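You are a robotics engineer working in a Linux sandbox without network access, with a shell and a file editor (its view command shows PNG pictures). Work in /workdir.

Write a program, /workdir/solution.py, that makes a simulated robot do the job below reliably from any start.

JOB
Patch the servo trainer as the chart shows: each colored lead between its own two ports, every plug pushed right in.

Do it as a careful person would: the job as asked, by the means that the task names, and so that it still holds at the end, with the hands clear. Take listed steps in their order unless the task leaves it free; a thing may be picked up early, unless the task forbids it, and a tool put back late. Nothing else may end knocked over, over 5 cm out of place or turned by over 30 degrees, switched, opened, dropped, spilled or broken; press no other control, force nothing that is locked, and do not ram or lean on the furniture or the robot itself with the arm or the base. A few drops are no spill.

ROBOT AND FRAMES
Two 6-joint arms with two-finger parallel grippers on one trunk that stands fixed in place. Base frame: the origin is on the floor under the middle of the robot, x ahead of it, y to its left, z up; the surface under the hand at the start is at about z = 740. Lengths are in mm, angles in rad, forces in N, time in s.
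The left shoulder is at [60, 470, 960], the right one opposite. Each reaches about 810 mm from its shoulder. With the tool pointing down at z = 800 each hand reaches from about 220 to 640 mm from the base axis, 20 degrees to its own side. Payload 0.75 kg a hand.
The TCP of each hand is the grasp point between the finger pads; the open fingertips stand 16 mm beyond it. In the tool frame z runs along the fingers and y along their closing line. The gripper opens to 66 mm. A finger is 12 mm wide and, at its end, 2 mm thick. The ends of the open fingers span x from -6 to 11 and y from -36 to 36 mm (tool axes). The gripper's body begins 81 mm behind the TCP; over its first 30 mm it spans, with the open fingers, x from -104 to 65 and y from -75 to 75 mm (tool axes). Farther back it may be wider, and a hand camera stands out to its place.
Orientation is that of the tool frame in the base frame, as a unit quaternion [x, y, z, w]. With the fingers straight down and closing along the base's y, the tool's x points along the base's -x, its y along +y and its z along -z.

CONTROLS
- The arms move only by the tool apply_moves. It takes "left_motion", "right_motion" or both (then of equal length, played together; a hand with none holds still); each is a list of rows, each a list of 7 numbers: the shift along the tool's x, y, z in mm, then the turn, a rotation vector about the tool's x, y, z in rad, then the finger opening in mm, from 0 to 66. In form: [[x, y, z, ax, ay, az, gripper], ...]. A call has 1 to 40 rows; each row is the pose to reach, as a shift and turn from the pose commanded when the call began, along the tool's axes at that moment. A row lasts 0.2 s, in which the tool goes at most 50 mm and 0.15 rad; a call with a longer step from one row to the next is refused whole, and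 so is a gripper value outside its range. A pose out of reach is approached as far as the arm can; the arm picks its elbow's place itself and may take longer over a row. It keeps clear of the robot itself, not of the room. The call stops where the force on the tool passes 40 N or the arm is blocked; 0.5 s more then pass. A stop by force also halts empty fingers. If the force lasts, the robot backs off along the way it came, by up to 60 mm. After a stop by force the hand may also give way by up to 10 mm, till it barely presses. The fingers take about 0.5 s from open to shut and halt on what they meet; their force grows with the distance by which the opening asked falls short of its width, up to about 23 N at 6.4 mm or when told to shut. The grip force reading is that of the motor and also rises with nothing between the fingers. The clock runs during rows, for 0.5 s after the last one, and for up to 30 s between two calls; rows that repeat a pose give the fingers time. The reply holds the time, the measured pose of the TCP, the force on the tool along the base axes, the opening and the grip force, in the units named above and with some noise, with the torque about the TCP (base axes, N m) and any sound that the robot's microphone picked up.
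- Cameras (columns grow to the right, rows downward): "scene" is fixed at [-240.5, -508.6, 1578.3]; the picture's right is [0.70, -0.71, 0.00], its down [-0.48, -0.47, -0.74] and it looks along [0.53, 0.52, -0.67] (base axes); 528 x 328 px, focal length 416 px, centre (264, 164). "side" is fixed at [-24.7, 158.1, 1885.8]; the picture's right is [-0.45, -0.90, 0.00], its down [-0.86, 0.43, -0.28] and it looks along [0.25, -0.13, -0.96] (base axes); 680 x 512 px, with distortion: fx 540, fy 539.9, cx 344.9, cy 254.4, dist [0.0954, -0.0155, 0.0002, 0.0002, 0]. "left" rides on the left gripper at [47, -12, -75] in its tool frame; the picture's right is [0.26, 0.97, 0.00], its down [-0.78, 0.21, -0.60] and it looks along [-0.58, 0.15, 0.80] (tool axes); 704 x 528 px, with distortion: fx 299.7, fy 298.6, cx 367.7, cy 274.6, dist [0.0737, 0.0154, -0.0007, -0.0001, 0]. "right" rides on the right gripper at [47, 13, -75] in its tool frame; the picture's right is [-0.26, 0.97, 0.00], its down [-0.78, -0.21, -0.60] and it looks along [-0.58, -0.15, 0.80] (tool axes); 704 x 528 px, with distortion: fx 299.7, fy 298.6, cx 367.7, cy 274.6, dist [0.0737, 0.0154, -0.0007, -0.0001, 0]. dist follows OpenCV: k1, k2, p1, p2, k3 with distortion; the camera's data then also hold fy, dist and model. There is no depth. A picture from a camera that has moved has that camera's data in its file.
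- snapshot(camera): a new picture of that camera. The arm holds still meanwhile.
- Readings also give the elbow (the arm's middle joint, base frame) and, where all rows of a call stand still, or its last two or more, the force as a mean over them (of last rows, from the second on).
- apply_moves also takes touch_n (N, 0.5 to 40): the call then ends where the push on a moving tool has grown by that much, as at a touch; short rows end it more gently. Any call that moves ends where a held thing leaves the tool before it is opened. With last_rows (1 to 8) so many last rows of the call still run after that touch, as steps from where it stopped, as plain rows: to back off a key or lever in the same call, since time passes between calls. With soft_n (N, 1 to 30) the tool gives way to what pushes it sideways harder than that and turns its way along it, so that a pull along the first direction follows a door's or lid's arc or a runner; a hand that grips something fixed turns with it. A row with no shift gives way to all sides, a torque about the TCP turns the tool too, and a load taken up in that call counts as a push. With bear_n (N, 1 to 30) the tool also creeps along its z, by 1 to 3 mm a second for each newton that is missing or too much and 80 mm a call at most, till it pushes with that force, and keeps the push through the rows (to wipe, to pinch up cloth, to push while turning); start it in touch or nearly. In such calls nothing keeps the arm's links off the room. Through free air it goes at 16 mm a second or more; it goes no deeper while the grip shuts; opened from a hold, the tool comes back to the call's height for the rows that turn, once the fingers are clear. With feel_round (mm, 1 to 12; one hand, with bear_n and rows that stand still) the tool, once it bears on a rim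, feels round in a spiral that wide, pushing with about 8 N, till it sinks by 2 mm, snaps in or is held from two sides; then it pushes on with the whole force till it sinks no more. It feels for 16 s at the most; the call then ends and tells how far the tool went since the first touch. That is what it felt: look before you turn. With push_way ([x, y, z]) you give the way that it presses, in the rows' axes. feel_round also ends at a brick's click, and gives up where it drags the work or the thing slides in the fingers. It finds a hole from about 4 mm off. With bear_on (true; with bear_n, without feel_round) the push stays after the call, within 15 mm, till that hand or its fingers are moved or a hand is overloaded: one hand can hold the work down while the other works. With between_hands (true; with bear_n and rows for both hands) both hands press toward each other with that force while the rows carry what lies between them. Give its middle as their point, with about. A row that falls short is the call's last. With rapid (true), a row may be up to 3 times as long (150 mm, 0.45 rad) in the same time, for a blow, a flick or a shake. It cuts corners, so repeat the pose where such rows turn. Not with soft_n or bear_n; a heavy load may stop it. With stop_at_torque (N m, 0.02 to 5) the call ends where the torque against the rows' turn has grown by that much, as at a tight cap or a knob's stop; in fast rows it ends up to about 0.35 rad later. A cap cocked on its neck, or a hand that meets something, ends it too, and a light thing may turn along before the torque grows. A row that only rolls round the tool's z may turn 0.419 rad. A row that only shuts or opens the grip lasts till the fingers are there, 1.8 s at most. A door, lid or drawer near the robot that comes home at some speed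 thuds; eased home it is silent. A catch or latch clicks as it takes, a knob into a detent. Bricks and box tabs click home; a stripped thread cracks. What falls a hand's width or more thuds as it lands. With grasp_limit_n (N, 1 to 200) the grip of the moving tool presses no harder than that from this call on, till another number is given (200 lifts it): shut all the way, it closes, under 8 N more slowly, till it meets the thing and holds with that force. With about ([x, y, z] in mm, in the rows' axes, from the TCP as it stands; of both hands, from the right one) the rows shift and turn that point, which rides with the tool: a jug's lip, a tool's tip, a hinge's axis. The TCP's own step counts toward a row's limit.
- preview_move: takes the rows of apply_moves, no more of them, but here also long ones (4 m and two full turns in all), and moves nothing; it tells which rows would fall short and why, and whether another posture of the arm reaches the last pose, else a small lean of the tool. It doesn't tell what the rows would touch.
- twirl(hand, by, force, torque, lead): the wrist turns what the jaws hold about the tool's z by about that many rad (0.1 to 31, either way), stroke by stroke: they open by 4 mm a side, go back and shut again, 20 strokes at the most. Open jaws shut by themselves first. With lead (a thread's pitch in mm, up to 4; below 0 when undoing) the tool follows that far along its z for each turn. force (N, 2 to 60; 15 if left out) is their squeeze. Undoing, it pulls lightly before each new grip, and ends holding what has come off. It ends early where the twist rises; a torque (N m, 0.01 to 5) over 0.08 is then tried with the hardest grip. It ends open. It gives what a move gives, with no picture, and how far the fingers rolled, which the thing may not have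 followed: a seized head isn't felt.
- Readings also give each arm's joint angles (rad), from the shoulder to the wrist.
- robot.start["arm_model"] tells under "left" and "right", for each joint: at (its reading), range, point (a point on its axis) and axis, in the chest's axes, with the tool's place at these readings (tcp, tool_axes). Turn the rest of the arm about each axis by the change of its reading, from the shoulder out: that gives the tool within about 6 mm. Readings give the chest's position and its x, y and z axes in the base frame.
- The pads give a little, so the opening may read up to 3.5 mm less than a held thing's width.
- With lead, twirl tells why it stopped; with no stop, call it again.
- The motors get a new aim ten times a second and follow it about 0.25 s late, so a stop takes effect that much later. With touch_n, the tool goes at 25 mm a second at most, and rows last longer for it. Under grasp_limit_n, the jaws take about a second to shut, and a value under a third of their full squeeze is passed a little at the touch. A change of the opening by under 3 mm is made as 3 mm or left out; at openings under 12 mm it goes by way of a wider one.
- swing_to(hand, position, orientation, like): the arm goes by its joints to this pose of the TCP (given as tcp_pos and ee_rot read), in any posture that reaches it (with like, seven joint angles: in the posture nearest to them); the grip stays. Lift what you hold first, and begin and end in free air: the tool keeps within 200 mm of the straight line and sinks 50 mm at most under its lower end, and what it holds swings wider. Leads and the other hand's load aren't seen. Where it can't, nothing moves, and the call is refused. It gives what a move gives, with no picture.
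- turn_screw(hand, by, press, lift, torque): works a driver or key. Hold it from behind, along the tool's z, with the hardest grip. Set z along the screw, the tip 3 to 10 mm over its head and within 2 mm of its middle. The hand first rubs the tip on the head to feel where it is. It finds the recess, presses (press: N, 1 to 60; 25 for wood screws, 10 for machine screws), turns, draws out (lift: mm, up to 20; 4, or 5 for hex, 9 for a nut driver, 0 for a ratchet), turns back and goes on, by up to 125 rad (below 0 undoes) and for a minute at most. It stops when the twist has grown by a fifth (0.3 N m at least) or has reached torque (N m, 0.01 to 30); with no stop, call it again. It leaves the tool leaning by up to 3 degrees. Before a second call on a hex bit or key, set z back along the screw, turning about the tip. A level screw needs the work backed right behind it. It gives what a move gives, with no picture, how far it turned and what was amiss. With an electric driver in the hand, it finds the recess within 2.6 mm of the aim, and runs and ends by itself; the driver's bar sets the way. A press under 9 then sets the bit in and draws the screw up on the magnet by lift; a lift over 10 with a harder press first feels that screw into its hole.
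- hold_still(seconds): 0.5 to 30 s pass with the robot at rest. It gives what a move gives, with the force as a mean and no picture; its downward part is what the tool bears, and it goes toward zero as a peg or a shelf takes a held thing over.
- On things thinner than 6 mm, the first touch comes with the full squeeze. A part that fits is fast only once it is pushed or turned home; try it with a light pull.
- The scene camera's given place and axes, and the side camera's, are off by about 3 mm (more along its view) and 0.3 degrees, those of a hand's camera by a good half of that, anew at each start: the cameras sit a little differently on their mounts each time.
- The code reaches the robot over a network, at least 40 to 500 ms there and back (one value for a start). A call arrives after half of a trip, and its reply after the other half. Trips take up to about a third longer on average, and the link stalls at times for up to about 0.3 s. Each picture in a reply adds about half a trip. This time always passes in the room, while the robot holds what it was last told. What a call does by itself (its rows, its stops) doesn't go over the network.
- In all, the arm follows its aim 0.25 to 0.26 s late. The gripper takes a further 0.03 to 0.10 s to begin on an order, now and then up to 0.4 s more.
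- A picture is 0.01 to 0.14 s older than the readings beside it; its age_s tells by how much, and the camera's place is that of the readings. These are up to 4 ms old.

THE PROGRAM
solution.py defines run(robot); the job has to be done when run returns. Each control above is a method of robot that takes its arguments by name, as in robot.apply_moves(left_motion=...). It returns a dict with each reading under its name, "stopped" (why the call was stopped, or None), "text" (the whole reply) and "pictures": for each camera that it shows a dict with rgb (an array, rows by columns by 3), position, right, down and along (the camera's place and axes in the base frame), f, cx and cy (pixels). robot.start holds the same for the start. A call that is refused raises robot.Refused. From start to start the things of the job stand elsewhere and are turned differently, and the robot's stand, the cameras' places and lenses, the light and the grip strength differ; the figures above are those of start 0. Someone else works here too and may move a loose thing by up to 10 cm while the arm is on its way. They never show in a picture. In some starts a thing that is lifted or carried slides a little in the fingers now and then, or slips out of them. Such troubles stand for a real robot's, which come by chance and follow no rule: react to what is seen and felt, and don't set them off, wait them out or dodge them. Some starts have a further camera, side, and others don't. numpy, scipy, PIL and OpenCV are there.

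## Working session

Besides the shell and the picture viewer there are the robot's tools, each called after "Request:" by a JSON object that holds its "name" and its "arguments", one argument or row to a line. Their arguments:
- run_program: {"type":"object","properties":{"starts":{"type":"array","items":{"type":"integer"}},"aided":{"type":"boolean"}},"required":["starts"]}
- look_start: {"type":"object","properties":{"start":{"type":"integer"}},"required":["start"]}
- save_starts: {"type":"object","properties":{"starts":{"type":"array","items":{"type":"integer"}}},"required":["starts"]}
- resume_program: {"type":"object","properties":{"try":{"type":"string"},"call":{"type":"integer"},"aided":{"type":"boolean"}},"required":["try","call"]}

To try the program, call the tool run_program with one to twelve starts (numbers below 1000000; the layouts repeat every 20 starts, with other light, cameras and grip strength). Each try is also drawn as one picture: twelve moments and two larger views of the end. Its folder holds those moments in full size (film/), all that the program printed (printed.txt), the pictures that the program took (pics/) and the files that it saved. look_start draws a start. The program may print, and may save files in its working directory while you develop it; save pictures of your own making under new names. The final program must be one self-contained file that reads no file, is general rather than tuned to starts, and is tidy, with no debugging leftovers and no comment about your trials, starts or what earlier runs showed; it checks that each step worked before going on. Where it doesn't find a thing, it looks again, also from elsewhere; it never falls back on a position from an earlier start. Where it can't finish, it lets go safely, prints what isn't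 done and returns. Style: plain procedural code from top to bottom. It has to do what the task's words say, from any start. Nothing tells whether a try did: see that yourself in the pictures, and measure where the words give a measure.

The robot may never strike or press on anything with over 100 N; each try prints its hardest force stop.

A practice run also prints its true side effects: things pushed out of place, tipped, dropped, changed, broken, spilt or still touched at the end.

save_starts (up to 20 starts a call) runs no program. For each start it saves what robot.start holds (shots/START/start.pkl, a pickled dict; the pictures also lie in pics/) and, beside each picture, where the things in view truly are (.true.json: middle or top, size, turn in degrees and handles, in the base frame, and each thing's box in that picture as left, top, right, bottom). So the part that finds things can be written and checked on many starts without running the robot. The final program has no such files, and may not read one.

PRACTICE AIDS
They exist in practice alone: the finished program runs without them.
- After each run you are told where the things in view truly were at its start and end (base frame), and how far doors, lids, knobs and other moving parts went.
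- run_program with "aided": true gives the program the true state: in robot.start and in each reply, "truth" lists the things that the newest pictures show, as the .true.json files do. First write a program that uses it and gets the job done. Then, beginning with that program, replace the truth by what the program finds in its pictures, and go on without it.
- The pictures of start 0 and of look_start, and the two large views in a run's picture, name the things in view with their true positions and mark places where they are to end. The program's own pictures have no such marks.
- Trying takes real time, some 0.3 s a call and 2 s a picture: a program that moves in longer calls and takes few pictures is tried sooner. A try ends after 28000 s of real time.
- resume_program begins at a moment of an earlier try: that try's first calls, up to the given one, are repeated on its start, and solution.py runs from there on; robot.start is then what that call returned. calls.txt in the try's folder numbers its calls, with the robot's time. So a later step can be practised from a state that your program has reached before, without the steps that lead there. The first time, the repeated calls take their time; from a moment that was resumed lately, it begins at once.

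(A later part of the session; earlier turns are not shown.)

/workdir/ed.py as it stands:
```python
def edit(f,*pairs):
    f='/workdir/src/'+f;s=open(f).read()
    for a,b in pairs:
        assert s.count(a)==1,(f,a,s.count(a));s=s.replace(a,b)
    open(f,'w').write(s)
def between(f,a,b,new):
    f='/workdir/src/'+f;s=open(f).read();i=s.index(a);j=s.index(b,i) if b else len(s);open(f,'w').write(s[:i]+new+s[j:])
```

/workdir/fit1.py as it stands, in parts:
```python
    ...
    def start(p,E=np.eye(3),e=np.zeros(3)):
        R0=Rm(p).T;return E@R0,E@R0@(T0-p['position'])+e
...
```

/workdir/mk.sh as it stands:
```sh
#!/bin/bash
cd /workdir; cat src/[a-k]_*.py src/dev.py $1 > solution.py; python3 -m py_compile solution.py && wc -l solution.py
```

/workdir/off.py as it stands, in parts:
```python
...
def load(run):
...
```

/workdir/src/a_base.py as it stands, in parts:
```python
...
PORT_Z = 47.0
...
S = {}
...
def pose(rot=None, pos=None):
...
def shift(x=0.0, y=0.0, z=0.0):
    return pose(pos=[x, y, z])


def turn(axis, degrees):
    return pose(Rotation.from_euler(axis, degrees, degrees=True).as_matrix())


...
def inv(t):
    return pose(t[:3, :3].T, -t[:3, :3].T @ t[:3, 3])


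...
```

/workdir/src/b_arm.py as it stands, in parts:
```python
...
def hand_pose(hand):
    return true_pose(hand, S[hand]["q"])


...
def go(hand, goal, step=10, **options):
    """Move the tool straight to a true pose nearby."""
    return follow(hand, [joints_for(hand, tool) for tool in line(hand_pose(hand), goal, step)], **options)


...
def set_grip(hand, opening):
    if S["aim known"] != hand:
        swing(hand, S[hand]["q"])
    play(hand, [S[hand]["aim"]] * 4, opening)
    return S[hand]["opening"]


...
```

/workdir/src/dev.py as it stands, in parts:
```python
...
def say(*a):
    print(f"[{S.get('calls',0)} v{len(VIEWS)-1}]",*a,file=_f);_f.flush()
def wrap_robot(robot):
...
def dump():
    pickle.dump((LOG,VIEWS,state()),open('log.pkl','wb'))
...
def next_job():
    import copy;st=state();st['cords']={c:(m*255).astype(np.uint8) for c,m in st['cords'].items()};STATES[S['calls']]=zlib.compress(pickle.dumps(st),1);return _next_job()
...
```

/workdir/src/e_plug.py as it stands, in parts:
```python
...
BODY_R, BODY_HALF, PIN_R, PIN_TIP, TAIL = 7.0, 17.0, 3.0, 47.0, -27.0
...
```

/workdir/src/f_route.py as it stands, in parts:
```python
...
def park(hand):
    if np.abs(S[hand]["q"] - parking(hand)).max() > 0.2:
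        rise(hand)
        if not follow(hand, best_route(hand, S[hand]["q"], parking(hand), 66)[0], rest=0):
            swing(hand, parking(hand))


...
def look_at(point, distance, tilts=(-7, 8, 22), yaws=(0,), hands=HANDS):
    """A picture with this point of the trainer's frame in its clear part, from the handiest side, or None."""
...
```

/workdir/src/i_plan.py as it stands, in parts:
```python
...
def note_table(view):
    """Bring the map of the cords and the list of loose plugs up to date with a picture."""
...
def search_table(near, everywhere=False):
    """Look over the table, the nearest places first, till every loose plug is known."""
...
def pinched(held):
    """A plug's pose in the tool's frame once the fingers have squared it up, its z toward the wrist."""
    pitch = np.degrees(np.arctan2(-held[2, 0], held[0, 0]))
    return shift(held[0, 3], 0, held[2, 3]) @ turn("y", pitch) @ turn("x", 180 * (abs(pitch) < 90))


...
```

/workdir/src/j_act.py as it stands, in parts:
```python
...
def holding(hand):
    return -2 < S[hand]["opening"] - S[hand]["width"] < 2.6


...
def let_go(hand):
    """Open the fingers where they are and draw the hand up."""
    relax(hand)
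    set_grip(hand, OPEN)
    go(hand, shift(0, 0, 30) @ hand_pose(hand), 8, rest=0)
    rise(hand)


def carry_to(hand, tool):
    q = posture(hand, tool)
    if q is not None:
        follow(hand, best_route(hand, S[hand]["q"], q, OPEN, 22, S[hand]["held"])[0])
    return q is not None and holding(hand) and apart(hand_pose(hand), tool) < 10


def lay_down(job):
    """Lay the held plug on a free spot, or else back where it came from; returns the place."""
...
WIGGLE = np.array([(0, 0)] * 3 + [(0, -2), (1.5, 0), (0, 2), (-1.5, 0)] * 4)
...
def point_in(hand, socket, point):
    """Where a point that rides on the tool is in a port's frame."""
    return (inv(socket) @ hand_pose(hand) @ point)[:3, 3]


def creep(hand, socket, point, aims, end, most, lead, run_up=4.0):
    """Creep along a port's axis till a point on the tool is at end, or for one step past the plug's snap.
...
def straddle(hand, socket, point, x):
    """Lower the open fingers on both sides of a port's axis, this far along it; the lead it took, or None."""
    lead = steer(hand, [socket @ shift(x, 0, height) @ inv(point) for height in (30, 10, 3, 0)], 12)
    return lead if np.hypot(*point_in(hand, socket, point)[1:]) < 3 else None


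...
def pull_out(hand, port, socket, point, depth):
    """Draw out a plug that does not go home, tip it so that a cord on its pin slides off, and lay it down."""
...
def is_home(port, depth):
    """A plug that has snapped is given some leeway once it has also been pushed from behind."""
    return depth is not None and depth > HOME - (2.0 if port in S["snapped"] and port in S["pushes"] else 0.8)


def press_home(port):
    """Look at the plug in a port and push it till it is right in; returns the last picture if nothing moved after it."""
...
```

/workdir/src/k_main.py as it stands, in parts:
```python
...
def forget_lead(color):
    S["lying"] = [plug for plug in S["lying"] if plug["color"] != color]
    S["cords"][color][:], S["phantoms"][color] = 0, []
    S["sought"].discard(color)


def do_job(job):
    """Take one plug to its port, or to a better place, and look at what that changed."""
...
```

```bash
cd /workdir; cut -c1-420 runs/021_start67/log.txt | grep -v "socket" | head -120
```

```text
[882 v-1] T0 [('red', [463.0, 408.0, 787.0]), ('red', [463.0, 337.0, 787.0]), ('yel', [463.0, 247.0, 787.0]), ('yel', [462.0, 178.0, 787.0]), ('blu', [462.0, 88.0, 787.0]), ('blu', [461.0, 18.0, 787.0]), ('bla', [463.0, -98.0, 787.0]), ('bla', [463.0, -28.0, 787.0]), ('gre', [463.0, 132.0, 787.0]), ('gre', [462.0, -142.0, 787.0])]
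[885 v0] seated blue 28.8 h43 s0.91 e23 r8 p9 t3
[906 v0] STOP stopped in row 2 (left hand): the force on the tool passed its limit at 40 N (the readings are from after the stop); the commanded pose is now the measured one []
[906 v0] creep  0:-39.4,0.3,-0.9/7 0:-37.6,-0.8,-0.2/3 0:-37.5,-0.7,-0.6/9 3:-36.6,0.6,-1.2/9 3:-35.7,0.9,-0.8/8 3:-35.5,0.9,-0.6/10 6:-35.6,0.2,-0.3/15 9:-34.2,0.3,-0.8/17 9:-33.9,-0.0,-1.2/17 12:-33.8,0.0,-0.9/10 15:-34.0,1.0,-0.3/17 18:-33.9,1.3,-0.2/26 21:-33.8,1.2,-0.4/29 24:-33.6,1.1,-0.5/35 24:-33.6,1.1,-0.6/35 24:-34.4,-0.2,-1.3/-2
[912 v1] seated blue 29.9 h47 s0.98 e24 r9 p6 t1
[914 v1] T1 [('red', [463.0, 408.0, 787.0]), ('red', [463.0, 337.0, 787.0]), ('yel', [463.0, 247.0, 787.0]), ('yel', [462.0, 178.0, 787.0]), ('blu', [463.0, 88.0, 787.0]), ('blu', [461.0, 18.0, 787.0]), ('bla', [463.0, -98.0, 787.0]), ('bla', [463.0, -28.0, 787.0]), ('gre', [463.0, 132.0, 787.0]), ('gre', [462.0, -142.0, 787.0])]
[916 v2] seated blue 28.5 h47 s0.98 e24 r9 p6 t0
[924 v2] STOP stopped in row 1 (left hand): the held thing left the tool; the commanded pose is now the measured one []
[924 v2] creep  0:-40.0,-0.1,-1.0/7 3:-36.4,0.8,1.2/7 0:-35.9,-0.7,-0.1/-2
[930 v3] seated blue 28.7 h45 s0.94 e24 r9 p6 t2
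[932 v3] T1 [('red', [463.0, 408.0, 787.0]), ('red', [463.0, 337.0, 787.0]), ('yel', [463.0, 247.0, 787.0]), ('yel', [462.0, 178.0, 787.0]), ('blu', [463.0, 88.0, 787.0]), ('blu', [462.0, 17.0, 787.0]), ('bla', [463.0, -98.0, 787.0]), ('bla', [463.0, -28.0, 787.0]), ('gre', [463.0, 132.0, 787.0]), ('gre', [462.0, -142.0, 787.0])]
[934 v4] seated blue 29.9 h47 s0.98 e24 r9 p7 t4
[934 v4] PULL OUT 6
[942 v4] STOP stopped in row 6 (left hand): the force on the tool passed its limit at 40 N (the readings are from after the stop); the commanded pose is now the measured one []
[949 v5] seated blue 27.7 h44 s0.92 e24 r9 p10 t5
[973 v5] STOP stopped in row 2 (left hand): the force on the tool passed its limit at 40 N (the readings are from after the stop); the commanded pose is now the measured one []
[973 v5] creep  0:-40.5,-0.7,-0.6/4 0:-39.0,-0.5,-0.7/7 0:-39.0,0.3,-1.3/8 3:-37.4,1.0,-0.0/9 3:-36.7,-0.5,-0.6/8 3:-36.6,-0.6,-0.6/10 6:-36.4,-0.4,-0.7/12 9:-34.6,0.4,-0.3/16 9:-34.0,-0.2,-0.9/20 12:-34.0,0.0,-0.5/16 15:-33.7,0.0,-0.2/17 18:-33.6,0.2,0.1/25 21:-33.4,0.3,-0.6/32 24:-33.3,0.3,-0.3/27 27:-33.4,0.4,0.0/30 30:-33.4,0.9,-0.0/38 30:-33.3,0.8,-0.3/39 30:-33.4,0.7,-0.4/37 30:-34.4,-0.4,-1.3/-2
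[979 v6] seated blue 29.8 h42 s0.89 e23 r8 p8 t4
[1001 v6] STOP stopped in row 2 (left hand): the force on the tool passed its limit at 40 N (the readings are from after the stop); the commanded pose is now the measured one []
[1001 v6] creep  0:-39.7,0.4,-0.9/5 3:-37.0,1.2,0.0/5 3:-34.6,0.4,0.9/8 3:-34.5,-0.6,-0.2/11 6:-34.3,-0.5,-0.2/14 9:-34.0,-0.5,-0.2/19 12:-34.0,-0.4,-0.4/24 15:-33.7,-0.3,-0.0/23 18:-33.4,-0.2,-0.4/32 18:-33.6,-0.3,-0.7/32 18:-33.7,-0.3,-0.2/24 21:-33.4,0.0,0.1/23 24:-33.4,0.1,0.2/31 27:-33.4,0.1,-0.3/38 27:-33.3,0.1,0.1/32 30:-33.3,0.2,0.3/35 30:-34.4,-1.3,-0.7/-1
[1007 v7] seated blue 30.0 h42 s1.00 e19 r4 p9 t2
[1018 v7] creep  0:-39.2,-1.2,-0.9/5 0:-37.0,0.3,-0.3/3 0:-36.4,-0.0,0.3/5 3:-34.5,0.7,0.5/7 3:-33.6,0.5,-0.1/4 3:-30.8,0.2,-0.4/11
[1023 v8] seated blue 29.8 h44 s0.92 e24 r9 p3 t1
[1043 v8] STOP stopped in row 2 (left hand): the force on the tool passed its limit at 40 N (the readings are from after the stop); the commanded pose is now the measured one []
[1043 v8] creep  0:-39.7,1.1,-1.7/6 0:-39.0,0.5,-0.3/7 3:-36.6,0.1,0.4/8 3:-35.4,0.2,0.5/9 3:-34.2,-0.6,0.1/7 3:-34.3,-0.4,0.0/12 6:-34.2,-0.3,0.0/16 9:-34.1,-0.2,0.0/20 12:-34.0,0.1,0.1/23 15:-33.9,0.3,0.3/28 18:-33.7,0.3,0.3/33 18:-33.6,0.2,0.2/31 21:-33.6,0.2,0.1/26 24:-33.5,0.4,-0.0/34 24:-34.5,-0.4,-0.4/-0
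[1049 v9] seated blue 30.0 h35 s0.95 e15 r0 p1 t0
[1049 v9] PULL OUT 6
[1057 v9] STOP stopped in row 5 (left hand): the force on the tool passed its limit at 40 N (the readings are from after the stop); the commanded pose is now the measured one []
[1063 v9] T2 [('red', [463.0, 408.0, 787.0]), ('red', [463.0, 337.0, 787.0]), ('yel', [463.0, 247.0, 787.0]), ('yel', [462.0, 178.0, 787.0]), ('blu', [460.0, 88.0, 787.0]), ('blu', [462.0, 17.0, 787.0]), ('bla', [463.0, -98.0, 787.0]), ('bla', [463.0, -28.0, 787.0]), ('gre', [463.0, 132.0, 787.0]), ('gre', [462.0, -142.0, 787.0])]
[1065 v10] search done; missing set()
[1067 v11] seated red 30.1 h37 s0.79 e23 r8 p1 t1
[1067 v11] seated red 30.0 h29 s0.88 e15 r0 p4 t2
[1067 v11] seated orange 30.0 h0 s0.00 e0 r0 p4 t2
[1069 v12] seated orange 29.8 h47 s0.98 e24 r9 p5 t3
[1069 v12] seated yellow 30.5 h31 s0.84 e12 r0 p7 t2
[1069 v12] seated yellow 29.7 h20 s1.00 e15 r0 p2 t2
[1069 v12] seated green 30.0 h0 s0.00 e0 r0 p0 t0
[1071 v13] seated green 30.0 h48 s1.00 e24 r9 p7 t4
[1071 v13] seated blue 27.8 h35 s0.92 e15 r0 p6 t4
[1073 v14] seated blue 27.2 h42 s0.88 e24 r9 p7 t4
[1094 v14] STOP stopped in row 2 (left hand): the force on the tool passed its limit at 40 N (the readings are from after the stop); the commanded pose is now the measured one []
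[1094 v14] creep  0:-41.8,0.6,-0.7/6 3:-40.1,0.5,0.3/7 3:-38.5,-0.2,0.2/9 3:-37.8,-0.1,-0.1/9 3:-37.5,-0.2,-0.5/9 6:-37.4,-0.3,-0.2/14 9:-35.1,0.6,0.1/15 9:-34.2,0.1,-0.7/21 9:-34.1,0.1,-0.9/20 12:-34.0,0.5,-0.7/21 15:-33.8,0.8,-0.4/26 18:-33.6,1.1,-0.3/26 21:-33.4,0.7,-0.5/32 24:-33.4,0.7,-0.6/37 24:-33.5,0.7,-0.5/37 24:-34.5,-0.5,-1.2/0
[1100 v15] seated blue 29.8 h45 s0.96 e23 r8 p10 t5
[1100 v15] seated blue 29.0 h28 s0.85 e14 r0 p6 t4
[1102 v16] seated blue 28.7 h43 s0.90 e24 r9 p6 t1
[1120 v16] STOP stopped in row 2 (left hand): the force on the tool passed its limit at 40 N (the readings are from after the stop); the commanded pose is now the measured one []
[1120 v16] creep  0:-40.9,0.4,-0.5/7 3:-37.9,0.8,0.6/8 0:-37.3,0.4,-0.7/7 3:-35.8,-0.3,-0.1/7 3:-35.5,-0.7,-0.8/14 6:-35.2,-0.7,-1.3/16 9:-34.9,-0.6,-0.8/10 12:-34.3,-0.1,-0.3/12 15:-34.2,0.1,-0.6/21 18:-33.8,0.0,-0.7/24 21:-33.9,0.4,-0.9/25 24:-33.6,1.5,0.8/25 27:-34.8,0.1,-1.5/-6
[1126 v17] seated blue 29.7 h47 s0.98 e24 r9 p8 t4
[1126 v17] seated black 30.0 h27 s0.63 e18 r3 p9 t5
[1126 v17] seated black 30.1 h19 s0.83 e15 r0 p3 t3
[1126 v17] seated green 30.0 h0 s0.00 e0 r0 p5 t5
[1130 v18] seated green 29.1 h46 s0.98 e23 r8 p4 t2
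[1153 v18] STOP stopped in row 2 (right hand): the force on the tool passed its limit at 40 N (the readings are from after the stop); the commanded pose is now the measured one []
[1153 v18] creep  0:-37.7,0.3,0.3/6 0:-37.2,-0.4,-0.4/6 3:-36.4,0.3,-1.8/10 3:-36.2,0.1,-2.0/11 6:-36.2,0.2,-1.5/8 9:-36.3,0.6,-1.3/11 12:-36.2,0.7,-1.1/14 15:-36.1,0.8,-0.9/16 18:-36.0,0.7,-0.8/17 21:-35.7,0.5,-0.5/20 24:-35.5,0.5,-0.5/24 27:-35.5,0.3,-0.4/26 30:-35.4,0.3,-0.3/32 30:-35.5,0.2,-0.2/33 30:-35.4,0.3,-0.2/34 30:-35.5,0.3,-0.2/29 33:-35.2,0.4,-1.2/26 36:-36.1,-0.0,-0.9/4
[1159 v19] seated green 30.0 h47 s1.00 e23 r8 p7 t4
[1159 v19] seated orange 29.3 h45 s0.96 e23 r8 p3 t0
[1163 v20] seated red 29.9 h42 s0.88 e18 r4 p3 t1
[1163 v20] seated red 30.0 h29 s0.88 e15 r0 p4 t1
[1163 v20] seated orange 30.0 h0 s0.00 e0 r0 p2 t0
[1165 v21] seated orange 29.8 h48 s1.00 e24 r9 p3 t2
[1165 v21] seated yellow 30.4 h33 s0.89 e14 r0 p8 t5
[1165 v21] seated yellow 29.6 h19 s0.95 e15 r0 p3 t3
[1165 v21] seated green 30.0 h0 s0.00 e0 r0 p0 t0
[1167 v22] seated green 29.9 h46 s0.98 e23 r8 p8 t5
[1167 v22] seated blue 30.1 h36 s0.95 e15 r0 p8 t4
[1167 v22] seated blue 30.3 h19 s0.90 e15 r0 p2 t2
[1167 v22] seated black 30.0 h0 s0.00 e0 r0 p4 t3
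[1171 v23] seated black 29.9 h42 s0.88 e24 r9 p5 t4
[1171 v23] seated black 29.8 h34 s0.72 e23 r8 p5 t4
[1171 v23] seated green 29.9 h46 s1.00 e22 r7 p9 t5
[1171 v23] seated orange 29.1 h45 s0.96 e22 r7 p7 t4
[1173 v24] seated orange 29.3 h39 s0.81 e24 r9 p4 t0
[1175 v24] T3 [('red', [463.0, 408.0, 787.0]), ('red', [463.0, 337.0, 787.0]), ('yel', [463.0, 247.0, 787.0]), ('yel', [462.0, 178.0, 787.0]), ('blu', [463.0, 87.0, 787.0]), ('blu', [463.0, 18.0, 787.0]), ('bla', [463.0, -98.0, 787.0]), ('bla', [463.0, -28.0, 787.0]), ('gre', [463.0, 132.0, 787.0]), ('gre', [463.0, -143.0, 787.0])]
```

```bash
cd /workdir; cat > e14.py <<'E'
from ed import edit, between
between('j_act.py','def pull_out(','def is_home(','''def pull_out(hand, port, socket, point, depth):
    """Draw out a plug that does not go home, tip it so that a cord on its pin slides off, and lay it down."""
    say("PULL OUT", port)  #D
    arm, color, outward = S[hand], S["plugged"][port], turn("z", 180)
    if straddle(hand, socket, point, depth - PIN_TIP) is not None:
        set_grip(hand, 0)
    arm["width"], arm["held"] = 2 * BODY_R - 1, pinched(inv(hand_pose(hand)) @ socket @ shift(depth - PIN_TIP))
    for _ in range(4):
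        if holding(hand):
            creep(hand, socket @ outward, point @ outward, WIGGLE * 0.6, PIN_TIP - 8, 36, np.zeros(2))
    if not (holding(hand) and point_in(hand, socket, point)[0] < 10 - PIN_TIP):
        let_go(hand)
        return
    del S["plugged"][port]
    S["snapped"].discard(port)
    go(hand, pose(pos=socket[:3, 0] * -35) @ hand_pose(hand), 4, rest=0)
    carry_to(hand, socket @ shift(-120, 0, 50) @ turn("y", 40) @ inv(arm["held"]))
    lay_down({"hand": hand, "plug": {"color": color}, "port": port, "mate": None,
              "tool": socket @ shift(-130, 0, BODY_R - PORT_Z) @ inv(arm["held"])})
    forget_lead(color)


''')
E
python3 e14.py
cat > x.py <<'E'
def truth(tag):
    r=S['robot'].snapshot(camera='side' if 'side' in S['robot'].start['pictures'] else 'scene')
    say(tag,[(t['name'][:3],t['centre']) for t in r.get('truth',[]) if 'plug' in t['name']])
def run(robot):
    try:
        S.update(pickle.load(open('/workdir/runs/020_start67/log.pkl','rb'))[2]);S['robot']=wrap_robot(robot);S['calls']=881
        _ih=is_home
        S['pushes']=[6]*4;globals()['is_home']=lambda p,d:len(S['pushes'])>4
        press_home(6);globals()['is_home']=_ih
        truth('T2');S['lying']=[];note_table(look_at((-130,0,0),330));search_table((-130,0))
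        j=next_job()
        if j: do_job(j)
        park('left');park('right');truth('T3')
    finally: dump()
E
./mk.sh x.py
```

```text
1997 solution.py
```

Request:
{"name": "resume_program", "arguments": {
  "try": "020_start67",
  "call": 881,
  "aided": true
}}

```text
start 67: the program ran to its end; ended at 1643 s after 208 calls; force stops 3, the hardest at 40 N; side effects: none; picture: runs/022_start67/film.png
truly, at the start (base frame, mm): red lead middle [217.0, 277.0, 743.0]; red plug middle [198.0, 429.0, 747.0], turned 178.0 degrees; red plug middle [234.0, 125.0, 747.0], turned 16.0 degrees; yellow lead middle [358.0, -229.0, 743.0]; yellow plug middle [400.0, -82.0, 747.0], turned 156.0 degrees; yellow plug middle [314.0, -376.0, 747.0], turned 17.0 degrees; blue lead middle [209.0, -134.0, 743.0]; blue plug middle [201.0, 19.0, 747.0], turned 176.0 degrees; blue plug middle [225.0, -286.0, 747.0], turned 13.0 degrees; black lead middle [283.0, 361.0, 743.0]; black plug middle [282.0, 514.0, 747.0], turned 7.0 degrees; black plug middle [275.0, 208.0, 747.0], turned 170.0 degrees; green lead middle [314.0, 66.0, 743.0]; green plug middle [315.0, 330.0, 747.0], turned 170.0 degrees; green plug middle [314.0, -196.0, 747.0], turned 171.0 degrees; orange lead middle [409.0, 158.0, 743.0]
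truly, at the end (base frame, mm): red lead middle [374.0, 378.0, 778.0]; red plug middle [463.0, 408.0, 787.0], turned 90.0 degrees; red plug middle [463.0, 337.0, 787.0], turned -91.0 degrees; yellow lead middle [413.0, 247.0, 786.0]; yellow plug middle [463.0, 247.0, 787.0], turned 90.0 degrees; yellow plug middle [462.0, 178.0, 787.0], turned 90.0 degrees; blue lead middle [436.0, 66.0, 792.0]; blue plug middle [459.0, 87.0, 787.0], turned -89.0 degrees; blue plug middle [461.0, 18.0, 787.0], turned -109.0 degrees; black lead middle [401.0, -92.0, 776.0]; black plug middle [463.0, -98.0, 787.0], turned 78.0 degrees; black plug middle [463.0, -28.0, 787.0], turned 91.0 degrees; green lead middle [338.0, 4.0, 762.0]; green plug middle [463.0, 132.0, 787.0], turned -72.0 degrees; green plug middle [462.0, -142.0, 787.0], turned -92.0 degrees; orange lead middle [347.0, 88.0, 754.0]
```

```bash
cd /workdir; cut -c1-620 runs/022_start67/log.txt | grep -v "socket" | head -60
```

```text
[884 v0] seated blue 28.8 h45 s0.96 e23 r8 p11 t4
[884 v0] PULL OUT 6
[900 v0] creep  0:18.1,-0.1,0.8/10 3:18.2,-0.0,0.8/11 6:18.6,0.0,0.8/15 9:19.6,0.2,0.5/15 9:21.2,-0.0,0.6/15 9:22.8,0.1,0.5/16 9:23.8,-0.0,0.4/16 9:24.3,0.4,-0.7/9 12:24.3,0.5,-1.0/17 15:34.6,0.6,-1.0/12 11:52.4,4.1,-8.2/7
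[900 v0] creep  
[900 v0] creep  
[900 v0] creep  
[902 v0] lay down at (-135,-120,8.0,0)
[910 v0] T2 [('red', [463.0, 408.0, 787.0]), ('red', [463.0, 337.0, 787.0]), ('yel', [463.0, 247.0, 787.0]), ('yel', [462.0, 178.0, 787.0]), ('blu', [350.0, 6.0, 748.0]), ('blu', [461.0, 17.0, 787.0]), ('bla', [463.0, -98.0, 787.0]), ('bla', [463.0, -28.0, 787.0]), ('gre', [463.0, 132.0, 787.0]), ('gre', [462.0, -142.0, 787.0])]
[912 v1] search done; missing set()
[912 v1] JOB blue (-130,-103,7.0,-12) -> 6 left (-3, 25, 0, 0) 1.7 True False -107.0
[914 v2] hover (-128,-102,5.6,-11) h44 s0.96 e20 r5 p8 t0 ((-3, 25, 0, 0), np.float32(2.6)) True
[919 v2] grip [ 0.1 -0.4  0.7] 14.1 [-4.   8.7  3.8]
[923 v3] grip check 25.4 14.1 [-1.9  0.   2. ] 2 tip [-2.   0.   0.8]
[923 v3]    TRUTH centre est-true [-1.  -0.   0.5] true [-99. -22.  75.] tilt 90 yaw -90.0 [806.0, 825.0] est pitch -1.8 head -0.1
[926 v4] grip check 29.8 14.1 [0.  0.  0.3] 1 tip [ 0.   0.  -0.1]
[926 v4]    TRUTH centre est-true [-0.7  0.   0.5] true [-52. -22.  48.] tilt 91 yaw -90.0 [778.0, 798.0] est pitch -1.1 head -0.0
[926 v4] ring 21 [0.  0.3 0.1] -0.0
[935 v4] creep  0:-1.6,0.4,1.0/2 0:-1.1,-0.5,0.4/7 3:0.7,0.5,0.7/8 3:1.4,0.0,-0.3/8 6:5.7,1.1,1.2/7 2:7.6,0.7,1.1/7
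[953 v4] creep  0:8.3,0.3,0.6/7 0:8.6,-0.3,0.3/6 3:9.8,0.0,0.5/9 3:10.7,0.2,0.7/11 3:11.2,0.2,0.6/11 6:15.1,0.1,0.5/11 2:15.5,0.1,0.5/7 5:18.2,-0.1,0.4/8 5:18.2,-0.1,-0.2/15 8:18.5,0.0,-0.4/12 11:18.4,0.5,-0.3/17 14:19.5,0.7,-0.1/22 14:19.9,0.6,-0.1/23 17:25.7,1.1,0.9/20 13:27.4,0.3,-0.7/24 13:27.8,0.3,-0.9/26 16:28.3,0.2,-0.9/20 18:28.2,0.6,-0.3/17
[955 v5] swung? -2.7
[955 v5] seated blue 30.9 h15 s0.65 e12 r3 p3 t0
[961 v6] seated blue 26.7 h37 s0.79 e17 r8 p10 t3
[983 v6] STOP stopped in row 2 (left hand): the force on the tool passed its limit at 40 N (the readings are from after the stop); the commanded pose is now the measured one []
[983 v6] creep  0:-43.1,-0.1,-0.4/4 0:-42.2,-0.6,-0.2/6 0:-41.0,-0.3,-0.2/6 0:-39.7,-0.3,-1.1/8 0:-38.7,-0.2,-0.9/3 0:-38.7,-0.3,-0.9/7 3:-38.1,-0.1,-0.4/10 6:-37.8,0.1,-0.5/14 9:-37.5,-0.1,-1.2/16 12:-37.4,0.1,-0.8/13 15:-37.2,0.4,-0.0/17 18:-37.0,1.2,0.2/28 21:-36.3,0.4,-0.2/28 21:-36.2,0.4,-0.4/28 24:-36.0,0.5,-0.4/35 24:-35.9,0.9,-0.3/34 24:-36.6,-0.4,-0.9/0
[989 v7] seated blue 26.9 h38 s0.79 e18 r8 p11 t4
[1007 v7] creep  0:-41.9,0.1,-1.0/6 0:-40.4,-0.3,-0.1/5 0:-39.8,-0.8,0.2/7 3:-38.2,-0.3,0.1/11 3:-36.4,-0.1,0.0/11 3:-36.2,-0.5,-0.2/15 6:-35.9,-0.3,-0.3/14 9:-35.1,-0.0,-0.5/20 9:-34.9,-0.1,-0.6/19 12:-34.6,0.2,-0.7/17 15:-33.5,0.4,-0.5/22 15:-33.0,0.6,0.3/23 18:-30.6,0.8,0.8/24
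[1012 v8] seated blue 26.6 h37 s0.79 e18 r8 p11 t5
[1032 v8] STOP stopped in row 2 (left hand): the force on the tool passed its limit at 40 N (the readings are from after the stop); the commanded pose is now the measured one []
[1032 v8] creep  0:-41.6,-0.0,-0.5/4 0:-40.5,-0.7,-1.0/6 0:-39.9,-0.6,-1.2/6 3:-39.2,0.2,-1.6/8 3:-38.4,0.4,-0.7/6 3:-38.4,-0.1,-0.7/10 6:-38.3,0.1,-0.4/4 9:-37.8,0.0,-0.6/14 12:-37.6,1.0,-0.0/13 15:-37.6,1.1,0.1/16 18:-36.9,1.2,-0.4/28 21:-36.5,0.6,-1.0/30 24:-36.2,0.6,-0.4/29 27:-36.2,0.7,0.1/31 30:-37.1,-0.4,-1.5/-2
[1038 v9] seated blue 26.9 h33 s0.87 e11 r1 p8 t0
[1047 v9] STOP stopped in row 2 (left hand): the held thing left the tool; the commanded pose is now the measured one []
[1047 v9] creep  0:-40.7,-0.7,-0.9/5 0:-38.7,-0.8,-0.5/5 0:-38.3,-0.9,-1.1/6 3:-38.4,-0.4,-1.1/2
[1049 v9] STOP stopped in row 1 (left hand): the held thing left the tool; the commanded pose is now the measured one []
[1054 v10] seated blue 26.4 h37 s0.77 e19 r9 p3 t0
[1054 v10] PULL OUT 6
[1064 v11] seated blue 26.8 h29 s0.83 e10 r0 p2 t0
[1082 v11] STOP stopped in row 2 (left hand): the force on the tool passed its limit at 40 N (the readings are from after the stop); the commanded pose is now the measured one []
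[1082 v11] creep  0:-40.8,-0.5,-0.5/2 3:-39.5,0.7,-0.1/7 3:-38.0,1.0,0.3/9 3:-38.1,-0.1,-0.1/11 6:-37.9,-0.1,-0.1/14 9:-37.7,-0.0,-0.1/19 12:-37.4,-0.0,-0.1/18 15:-37.3,0.1,-0.1/26 18:-36.9,0.8,-0.1/28 21:-36.6,0.3,-0.2/29 24:-36.5,0.4,-0.2/33 24:-36.4,0.4,-0.3/31 27:-36.9,-0.7,-0.7/1
[1089 v11] T3 [('red', [463.0, 408.0, 787.0]), ('red', [463.0, 337.0, 787.0]), ('yel', [463.0, 247.0, 787.0]), ('yel', [462.0, 178.0, 787.0]), ('blu', [459.0, 87.0, 787.0]), ('blu', [461.0, 18.0, 787.0]), ('bla', [463.0, -98.0, 787.0]), ('bla', [463.0, -28.0, 787.0]), ('gre', [463.0, 132.0, 787.0]), ('gre', [462.0, -142.0, 787.0])]
```

```bash
cd /workdir && wc -l src/*.py && cat src/j_act.py
```

```text
  152 src/a_base.py
  228 src/b_arm.py
  157 src/c_trainer.py
   58 src/d_hand.py
   59 src/dev.py
  287 src/e_plug.py
  138 src/f_route.py
   60 src/g_start.py
   56 src/h_chart.py
  322 src/i_plan.py
  359 src/j_act.py
  107 src/k_main.py
 1983 total


# ---------------------------------------------------------------- taking and laying down

LIFT = 65.0


def hover(job):
    """Go over the job's plug and look at it closely; the job takes the grasp that suits what is seen."""
    color = job["plug"]["color"]
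    for _ in range(3):
        hand, before = job["hand"], job["plug"]["pose"]
        if not travel(hand, posture(hand, shift(0, 0, HOVER) @ job["tool"]), OPEN):
            return False
        view = look(hand)
        note_table(view)
        seen = [plug for plug in lying(color) if plug["view"] is view and apart(plug["pose"], before) < 70]
        if not seen:
            say("not seen from hover")  #D
            S["lying"] = [plug for plug in S["lying"] if plug["color"] != color or apart(plug["pose"], before) > 1]
            S["phantoms"][color].append(before)
            return False
        plug = min(seen, key=lambda plug: apart(plug["pose"], before))
        best = best_grasp(color, plug["pose"], job["port"])
        same = best and best_grasp(color, plug["pose"], job["port"], best["cost"] + 3, [job["grasp"]], [hand])
        say("hover", where(plug["pose"]), brief(plug), best and (best["grasp"]["name"], round(best["cost"], 1)), bool(same))  #D
        if best is None:
            return False
        job.update(same or best, plug=plug)
        if same and apart(plug["pose"], before) < 20 and plug["pose"][:3, 0] @ before[:3, 0] > 0.9:
            return True
    return False


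def holding(hand):
    return -2 < S[hand]["opening"] - S[hand]["width"] < 2.6


def pick_up(job):
    """Close the fingers on the job's plug and lift it."""
    hand, tool = job["hand"], job["tool"]
    S[hand]["width"] = 2 * (BODY_R if job["grasp"]["station"] < BODY_HALF else PIN_R) - 1
    steer(hand, [shift(0, 0, height) @ tool for height in (20, 8, 3, 0)])
    miss = apart(hand_pose(hand), tool)
    if miss < 4:
        set_grip(hand, 0)
    say("grip", (inv(levelled(job["plug"]["pose"])) @ hand_pose(hand) @ inv(job["grasp"]["tool"]))[:3, 3], S[hand]["opening"], S[hand]["force"])  #D
    S[hand]["held"] = pinched(inv(hand_pose(hand)) @ levelled(job["plug"]["pose"]))
    if holding(hand):
        forget(job["plug"])
        ends = carry(local(job["plug"]["pose"]), [(x, 0, PORT_Z - BODY_R) for x in range(-20, 51, 10)])
        if any(box_distance(ends, *plugged_box(port)) < 10 for port in S["plugged"]):
            tool = job["tool"] = pose(pos=S["trainer"][:3, 0] * (plugged_box(0)[0][0] - 10 - ends[:, 0].max())) @ tool
            say("draw back", ends[:, 0].max())  #D
            go(hand, shift(0, 0, 5) @ tool, 8, rest=0)
        go(hand, shift(0, 0, HOVER) @ tool, 8, rest=0)
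        go(hand, shift(0, 0, LIFT) @ tool, 10, rest=0)
    return holding(hand)


def let_go(hand):
    """Open the fingers where they are and draw the hand up."""
    relax(hand)
    set_grip(hand, OPEN)
    go(hand, shift(0, 0, 30) @ hand_pose(hand), 8, rest=0)
    rise(hand)


def carry_to(hand, tool):
    q = posture(hand, tool)
    if q is not None:
        follow(hand, best_route(hand, S[hand]["q"], q, OPEN, 22, S[hand]["held"])[0])
    return q is not None and holding(hand) and apart(hand_pose(hand), tool) < 10


def lay_down(job):
    """Lay the held plug on a free spot, or else back where it came from; returns the place."""
    hand, held = job["hand"], S[job["hand"]]["held"]
    tool = best_spot(hand, held, job)
    lowest = carry(local(job["tool"] @ held), [(TAIL, 0, 0), (PIN_TIP, 0, 0)])[:, 2].min()
    for tool in ([] if tool is None else [tool]) + [shift(0, 0, max(PIN_R - lowest, 0)) @ job["tool"]]:
        say("lay down at", where(tool @ held))  #D
        if holding(hand) and carry_to(hand, shift(0, 0, HOVER) @ tool):
            steer(hand, [shift(0, 0, height) @ tool for height in (10, 0)])
            break
    place = local(hand_pose(hand))[:2, 3]
    let_go(hand)
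    return place


def tug(plan):
    """Pinch a cord on the table and pull it a short way."""
    hand, color, point = plan["hand"], plan["color"], plan["point"]
    say("TUG", color, point, plan["move"], plan["end"], hand, plan["grasp"]["name"], round(plan["cost"], 1))  #D
    S["tugs"][color].append(point)
    if not travel(hand, posture(hand, shift(0, 0, HOVER) @ plan["tool"]), plan["grasp"]["opening"]):
        return
    note_table(look(hand))
    offsets = cord_points(color)[:, :2] - point
    offset = min(offsets, key=np.linalg.norm, default=np.full(2, np.inf))
    say("cord offset", offset)  #D
    if np.linalg.norm(offset) < 15:
        tool = shift(*(S["trainer"][:2, :2] @ offset)) @ plan["tool"]
        steer(hand, [shift(0, 0, height) @ tool for height in (20, 8, 3, 0)])
        set_grip(hand, 0)
        say("pinched", S[hand]["opening"], (inv(tool) @ hand_pose(hand))[:3, 3], S[hand]["force"])  #D
        for move, height in (((0, 0), 15), (plan["move"], 15), (plan["move"], 5)):
            if not go(hand, shift(*move, height) @ tool, 8, rest=0):
                break
        say("pulled", S[hand]["opening"], S[hand]["force"])  #D
        let_go(hand)


# ---------------------------------------------------------------- plugging in

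HOME, STAYS, PUSH_Z = 30.0, 12.3, -2.5
FACE_AIMS = np.array([(0, 0), (0, 0), (0, 0), (2, 0), (-2, 0), (0, 2.5), (0, -2.5), (2.5, -2), (2.5, 2), (-2.5, 2),
                      (-2.5, -2), (0, -4.5), (4, 0), (0, 4.5), (-4, 0)]) + (0, 0.5)
WIGGLE = np.array([(0, 0)] * 3 + [(0, -2), (1.5, 0), (0, 2), (-1.5, 0)] * 4)


def check_grip(view, color):
    """Measure anew how the plug sits in the fingers; False if it is back to front or not to be made out."""
    arm, fine = S[view["hand"]], np.linspace(-1, 1, 7)
    score, held = match_grip(view, color, arm["held"], np.arange(-39, 40, 1.5), range(-9, 10), (-0.5, 0, 0.5), range(-3, 7))
    held = match_grip(view, color, held, np.linspace(-2, 2, 9), fine, fine[2:5], fine)[1]
    change = untwist(inv(arm["held"]) @ held)  #D
    say("grip check", round(score, 1), view["opening"], change[:3], round(np.degrees(change[4])), "tip", carry(inv(arm["held"]) @ held, [PIN_TIP, 0, 0]) - [PIN_TIP, 0, 0])  #D
    if score > 4:
        arm["held"] = held
    if cord_score(view, color, hand_pose(view["hand"]) @ arm["held"]) < -0.5:
        say("REVERSED")  #D
        arm["held"] = arm["held"] @ turn("z", 180)
        return False
    return score > 4 or S["setbacks"].count(color) > 3


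def has_swung(view, color):
    """Whether the face has turned the plug pin down in the fingers instead of letting it in."""
    arm = S[view["hand"]]
    score, held = match_grip(view, color, pitched(arm["held"], 75), range(-30, 31, 2), range(-15, 4), (0,), range(-6, 7))
    say("swung?", round(score, 1))  #D
    if score > 5:
        arm["held"] = held
    return score > 5


def ring_in(view, port):
    """A port's pose, shifted along the face till its ring matches the picture."""
    angles, shifted = np.arange(40) * np.pi / 20, np.zeros(3)
    outs = np.c_[0 * angles, np.cos(angles), np.sin(angles)]
    for span in (6, 4, 2, 2):
        uv, left, up = project(view, carry(port_pose(port), RING_R * outs + shifted + 0.1 * np.diag([0, 1, 1])[:, None]))
        inward = uv.mean(0) - uv
        inward /= np.linalg.norm(inward, axis=1)[:, None]
        offset, peak, level, ok = edge_search(view["gray"], uv, inward, span)
        ok &= (sample(view["clear"], uv, 0.0) > 0.99) & (peak > np.maximum(0.08 * level, 2.5))
        slope = 10 * np.c_[((left - uv) * inward).sum(1), ((up - uv) * inward).sum(1), 0.1 * np.ones(len(uv))]
        fit = least_squares(lambda x: np.r_[(slope @ x - offset)[ok], (x[:2] + shifted[1:]) * 0.3, x[2] * 3],
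                            np.zeros(3), loss="cauchy", f_scale=span / 4)
        shifted[1:] += fit.x[:2]
    hits = (np.abs(fit.fun[:-3]) < 0.7).sum()
    say("ring", hits, shifted, round(fit.x[2], 1))  #D
    return port_pose(port) @ pose(pos=shifted * (hits >= 12))


def socket_in(view, port):
    """A port's pose as a picture from above shows it; the picture also refines the calibration."""
    fit = track_trainer(view, inv(view["pose"]) @ S["trainer"], (6, 4, 3, 2, 2), (2.0, 0.006))
    if fit["hits"] > 120 and len(S["sights"]) < 45 and add_sight(view, fit):
        calibrate()
        place_view(view)
    socket = port_pose(port, view["pose"] @ fit["seen"] if fit["hits"] >= 60 and fit["share"] > 0.45 else None)
    say("socket", fit["hits"], round(fit["share"], 2), (inv(port_pose(port)) @ socket)[:3, 3])  #D
    return socket


def seated_depth(view, socket, color):
    """How deep the plug of this color sits in a port, or None if the picture shows none there."""
    fits = [fit_plug(view, color, socket @ shift(depth - PIN_TIP), (4.0, 0.5, 0.3, 0.15, 0.02, 0.02), (5, 3, 2, 2), 0.0, roll)
            for roll in (0, 45) for depth in (30, 26, 22, 18, 14, 10)]
    best = max(fits, key=lambda fit: fit["hits"] + fit["ends"])
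    depth = (inv(socket) @ best["pose"])[0, 3] + PIN_TIP
    say("seated", color, round(depth, 1), brief(best))  #D
    return depth if best["hits"] >= 12 and best["ends"] >= 3 and depth < HOME + 2.5 else None


def point_in(hand, socket, point):
    """Where a point that rides on the tool is in a port's frame."""
    return (inv(socket) @ hand_pose(hand) @ point)[:3, 3]


def creep(hand, socket, point, aims, end, most, lead, run_up=4.0):
    """Creep along a port's axis till a point on the tool is at end, or for one step past the plug's snap.

    Each stall brings the next aim and a harder push. Returns where the point got to and whether it snapped.
    """
    force, stalls, snapped = 0.0, 0, False
    trace = []  #D
    for _ in range(50):
        before = point_in(hand, socket, point)
        if (before[0] > end or stalls == len(aims)) and not snapped:
            break
        aim = aims[min(stalls, len(aims) - 1)]
        goal = socket @ shift(before[0] + 2.5, *(aim + lead)) @ inv(point)
        behind = joints_for(hand, pose(pos=socket[:3, 0] * -run_up) @ hand_pose(hand))
        moved = follow(hand, [joints_for(hand, goal)], push=socket[:3, 0] * force, origin=behind)
        after, load = point_in(hand, socket, point), np.linalg.norm(S[hand]["force"])
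        trace.append(f"{force:.0f}:{after[0]:.1f},{after[1]:.1f},{after[2]:.1f}/{-S[hand]['force'] @ socket[:3, 0]:.0f}")  #D
        done, snapped = snapped, snapped or "snap" in S["heard"]
        if done or not moved or np.linalg.norm(after[1:] - aim) > 8:
            break
        lead[:] = np.clip(lead + 0.4 * (aim - after[1:]), -4, 4)
        if after[0] < before[0] + 0.7:
            stalls += 1
            force = min(force + 3 * (load < 34), most)
        elif after[0] > before[0] + 3:
            force = max(force - 4, 0)
    say("creep", "snap" * snapped, " ".join(trace))  #D
    return point_in(hand, socket, point), snapped


def feed(hand, port, socket, tip):
    """Find the hole with the held plug's tip and push the pin in as far as the grip can; False if it is not found."""
    lead = steer(hand, [socket @ shift(depth, *FACE_AIMS[0]) @ inv(tip) for depth in (-9, -6, -3.5)])
    if lead is None:
        return False
    lead = (lead @ socket[:3, :3])[1:]
    entry, _ = creep(hand, socket, tip, FACE_AIMS, 7, 6, lead, 1.0)
    if entry[0] < 7 or not holding(hand):
        return False
    if creep(hand, socket, tip, 0.6 * entry[1:] + WIGGLE[:10], HOME + 1, 18, lead)[1]:
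        S["snapped"].add(port)
    return True


def plug_in(job):
    """Carry the held plug to its port and put its pin in far enough to stay; True if it is likely to be there."""
    hand, color, port = job["hand"], job["plug"]["color"], job["port"]
    socket, way, swung = port_pose(port), way_in(hand, S[hand]["held"], port), False
    for depth in sorted({job["lane"] + PIN_TIP, GATE_DEPTH}):
        if not (way and carry_to(hand, tool_for(socket, S[hand]["held"], way[1], depth, 0, GATE_RISE))):
            return False
    for pitch in (0, -2, 0, -3.5):
        way = not swung and check_grip(look(hand), color) and way_in(hand, S[hand]["held"], port)
        if not (way and holding(hand)):
            return False
        steer(hand, [tool_for(socket, S[hand]["held"], way[1], depth, 0, above) for depth, above in ((-32, 6), (-14, 1))], 10)
        view = look(hand)
        if not (holding(hand) and check_grip(view, color)):
            return False
        socket, tip = ring_in(view, port), S[hand]["held"] @ shift(PIN_TIP) @ turn("x", -way[1]) @ turn("y", pitch)
        if feed(hand, port, socket, tip):
            if port in S["snapped"]:
                return True
            relax(hand)
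            view = look(hand)
            swung = has_swung(view, color)
            if not swung and (seated_depth(view, socket, color) or point_in(hand, socket, tip)[0]) > STAYS:
                return True
        back = socket[:3, 0] * -(point_in(hand, socket, tip)[0] + 15)
        if not (holding(hand) and go(hand, pose(pos=back) @ hand_pose(hand), 4, rest=0) and holding(hand)):
            return True
        go(hand, pose(pos=socket[:3, :3] @ (-30, 0, 15)) @ hand_pose(hand))
    return False


def pusher(tilt, roll):
    """The point of the tool that pushes a plug from behind: just over the front corners of the fingertips."""
    return inv(turn("x", roll) @ tool_at([0, 0, PUSH_Z], 0, tilt) @ shift(3, 0, -16))


def straddle(hand, socket, point, x):
    """Lower the open fingers on both sides of a port's axis, this far along it; the lead it took, or None."""
    lead = steer(hand, [socket @ shift(x, 0, height) @ inv(point) for height in (30, 10, 3, 0)], 12)
    return lead if np.hypot(*point_in(hand, socket, point)[1:]) < 3 else None


def push(hand, socket, point, depth):
    """Close the fingers loosely behind a plug's body and push ever harder till it snaps home or goes no farther."""
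    lead, snapped = straddle(hand, socket, point, depth - PIN_TIP - BODY_HALF - 5), False
    if lead is not None:
        set_grip(hand, 8)
        end = HOME - PIN_TIP - BODY_HALF + 3
        _, snapped = creep(hand, socket, point, WIGGLE * 0.6, end, 42, (lead @ socket[:3, :3])[1:])
        go(hand, pose(pos=socket[:3, 0] * -2) @ hand_pose(hand))
    set_grip(hand, OPEN)
    go(hand, shift(-4, 0, 30) @ hand_pose(hand), 8, rest=0)
    return snapped


def pull_out(hand, port, socket, point, depth):
    """Draw out a plug that does not go home, tip it so that a cord on its pin slides off, and lay it down."""
    say("PULL OUT", port)  #D
    arm, color, outward = S[hand], S["plugged"][port], turn("z", 180)
    if straddle(hand, socket, point, depth - PIN_TIP) is not None:
        set_grip(hand, 0)
    arm["width"], arm["held"] = 2 * BODY_R - 1, pinched(inv(hand_pose(hand)) @ socket @ shift(depth - PIN_TIP))
    for _ in range(4):
        if holding(hand):
            creep(hand, socket @ outward, point @ outward, WIGGLE * 0.6, PIN_TIP - 8, 36, np.zeros(2))
    if not (holding(hand) and point_in(hand, socket, point)[0] < 10 - PIN_TIP):
        let_go(hand)
        return
    del S["plugged"][port]
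    S["snapped"].discard(port)
    go(hand, pose(pos=socket[:3, 0] * -35) @ hand_pose(hand), 4, rest=0)
    carry_to(hand, socket @ shift(-120, 0, 50) @ turn("y", 40) @ inv(arm["held"]))
    lay_down({"hand": hand, "plug": {"color": color}, "port": port, "mate": None,
              "tool": socket @ shift(-130, 0, BODY_R - PORT_Z) @ inv(arm["held"])})
    forget_lead(color)


def is_home(port, depth):
    """A plug that has snapped is given some leeway once it has also been pushed from behind."""
    return depth is not None and depth > HOME - (2.0 if port in S["snapped"] and port in S["pushes"] else 0.8)


def press_home(port):
    """Look at the plug in a port and push it till it is right in; returns the last picture if nothing moved after it."""
    socket, color, options, view, unseen = port_pose(port), S["plugged"][port], [], None, 0
    for hand, tilt, roll in itertools.product(HANDS, (25, 32), (0, 10, -10, 20, -20)):
        point = pusher(tilt, roll)
        over, *low = (posture(hand, socket @ shift(x, 0, z) @ inv(point)) for x, z in ((-20, 95), (-55, 0), (-31, 0)))
        if over is not None and all(q is not None for q in low):
            cost = strain(low[1]) + abs(roll) / 10 + (tilt - 25) / 10 + 0.3 * np.abs(over - S[hand]["q"]).max()
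            options.append([cost, hand, point, over])
    for attempt in range(6 if options else 0):
        option = min(options, key=lambda option: option[0])
        _, hand, point, over = option
        option[0] += 0.7 * attempt
        if not travel(hand, over, OPEN):
            continue
        view = look(hand)
        socket = socket_in(view, port)
        depth = seated_depth(view, socket, color)
        if depth is None:
            option[0] += 2
            unseen += 1
            if unseen == 3:
                del S["plugged"][port]
                S["snapped"].discard(port)
                break
        elif is_home(port, depth):
            S["home"].add(port)
            break
        elif S["pushes"].count(port) == 14:
            break
        else:
            view = None
            S["pushes"].append(port)
            if S["pushes"].count(port) % 5 == 0:
                pull_out(hand, port, socket, point, depth)
                if port not in S["plugged"]:
                    break
            elif push(hand, socket, point, depth):
                S["snapped"].add(port)
                break
    return view
```

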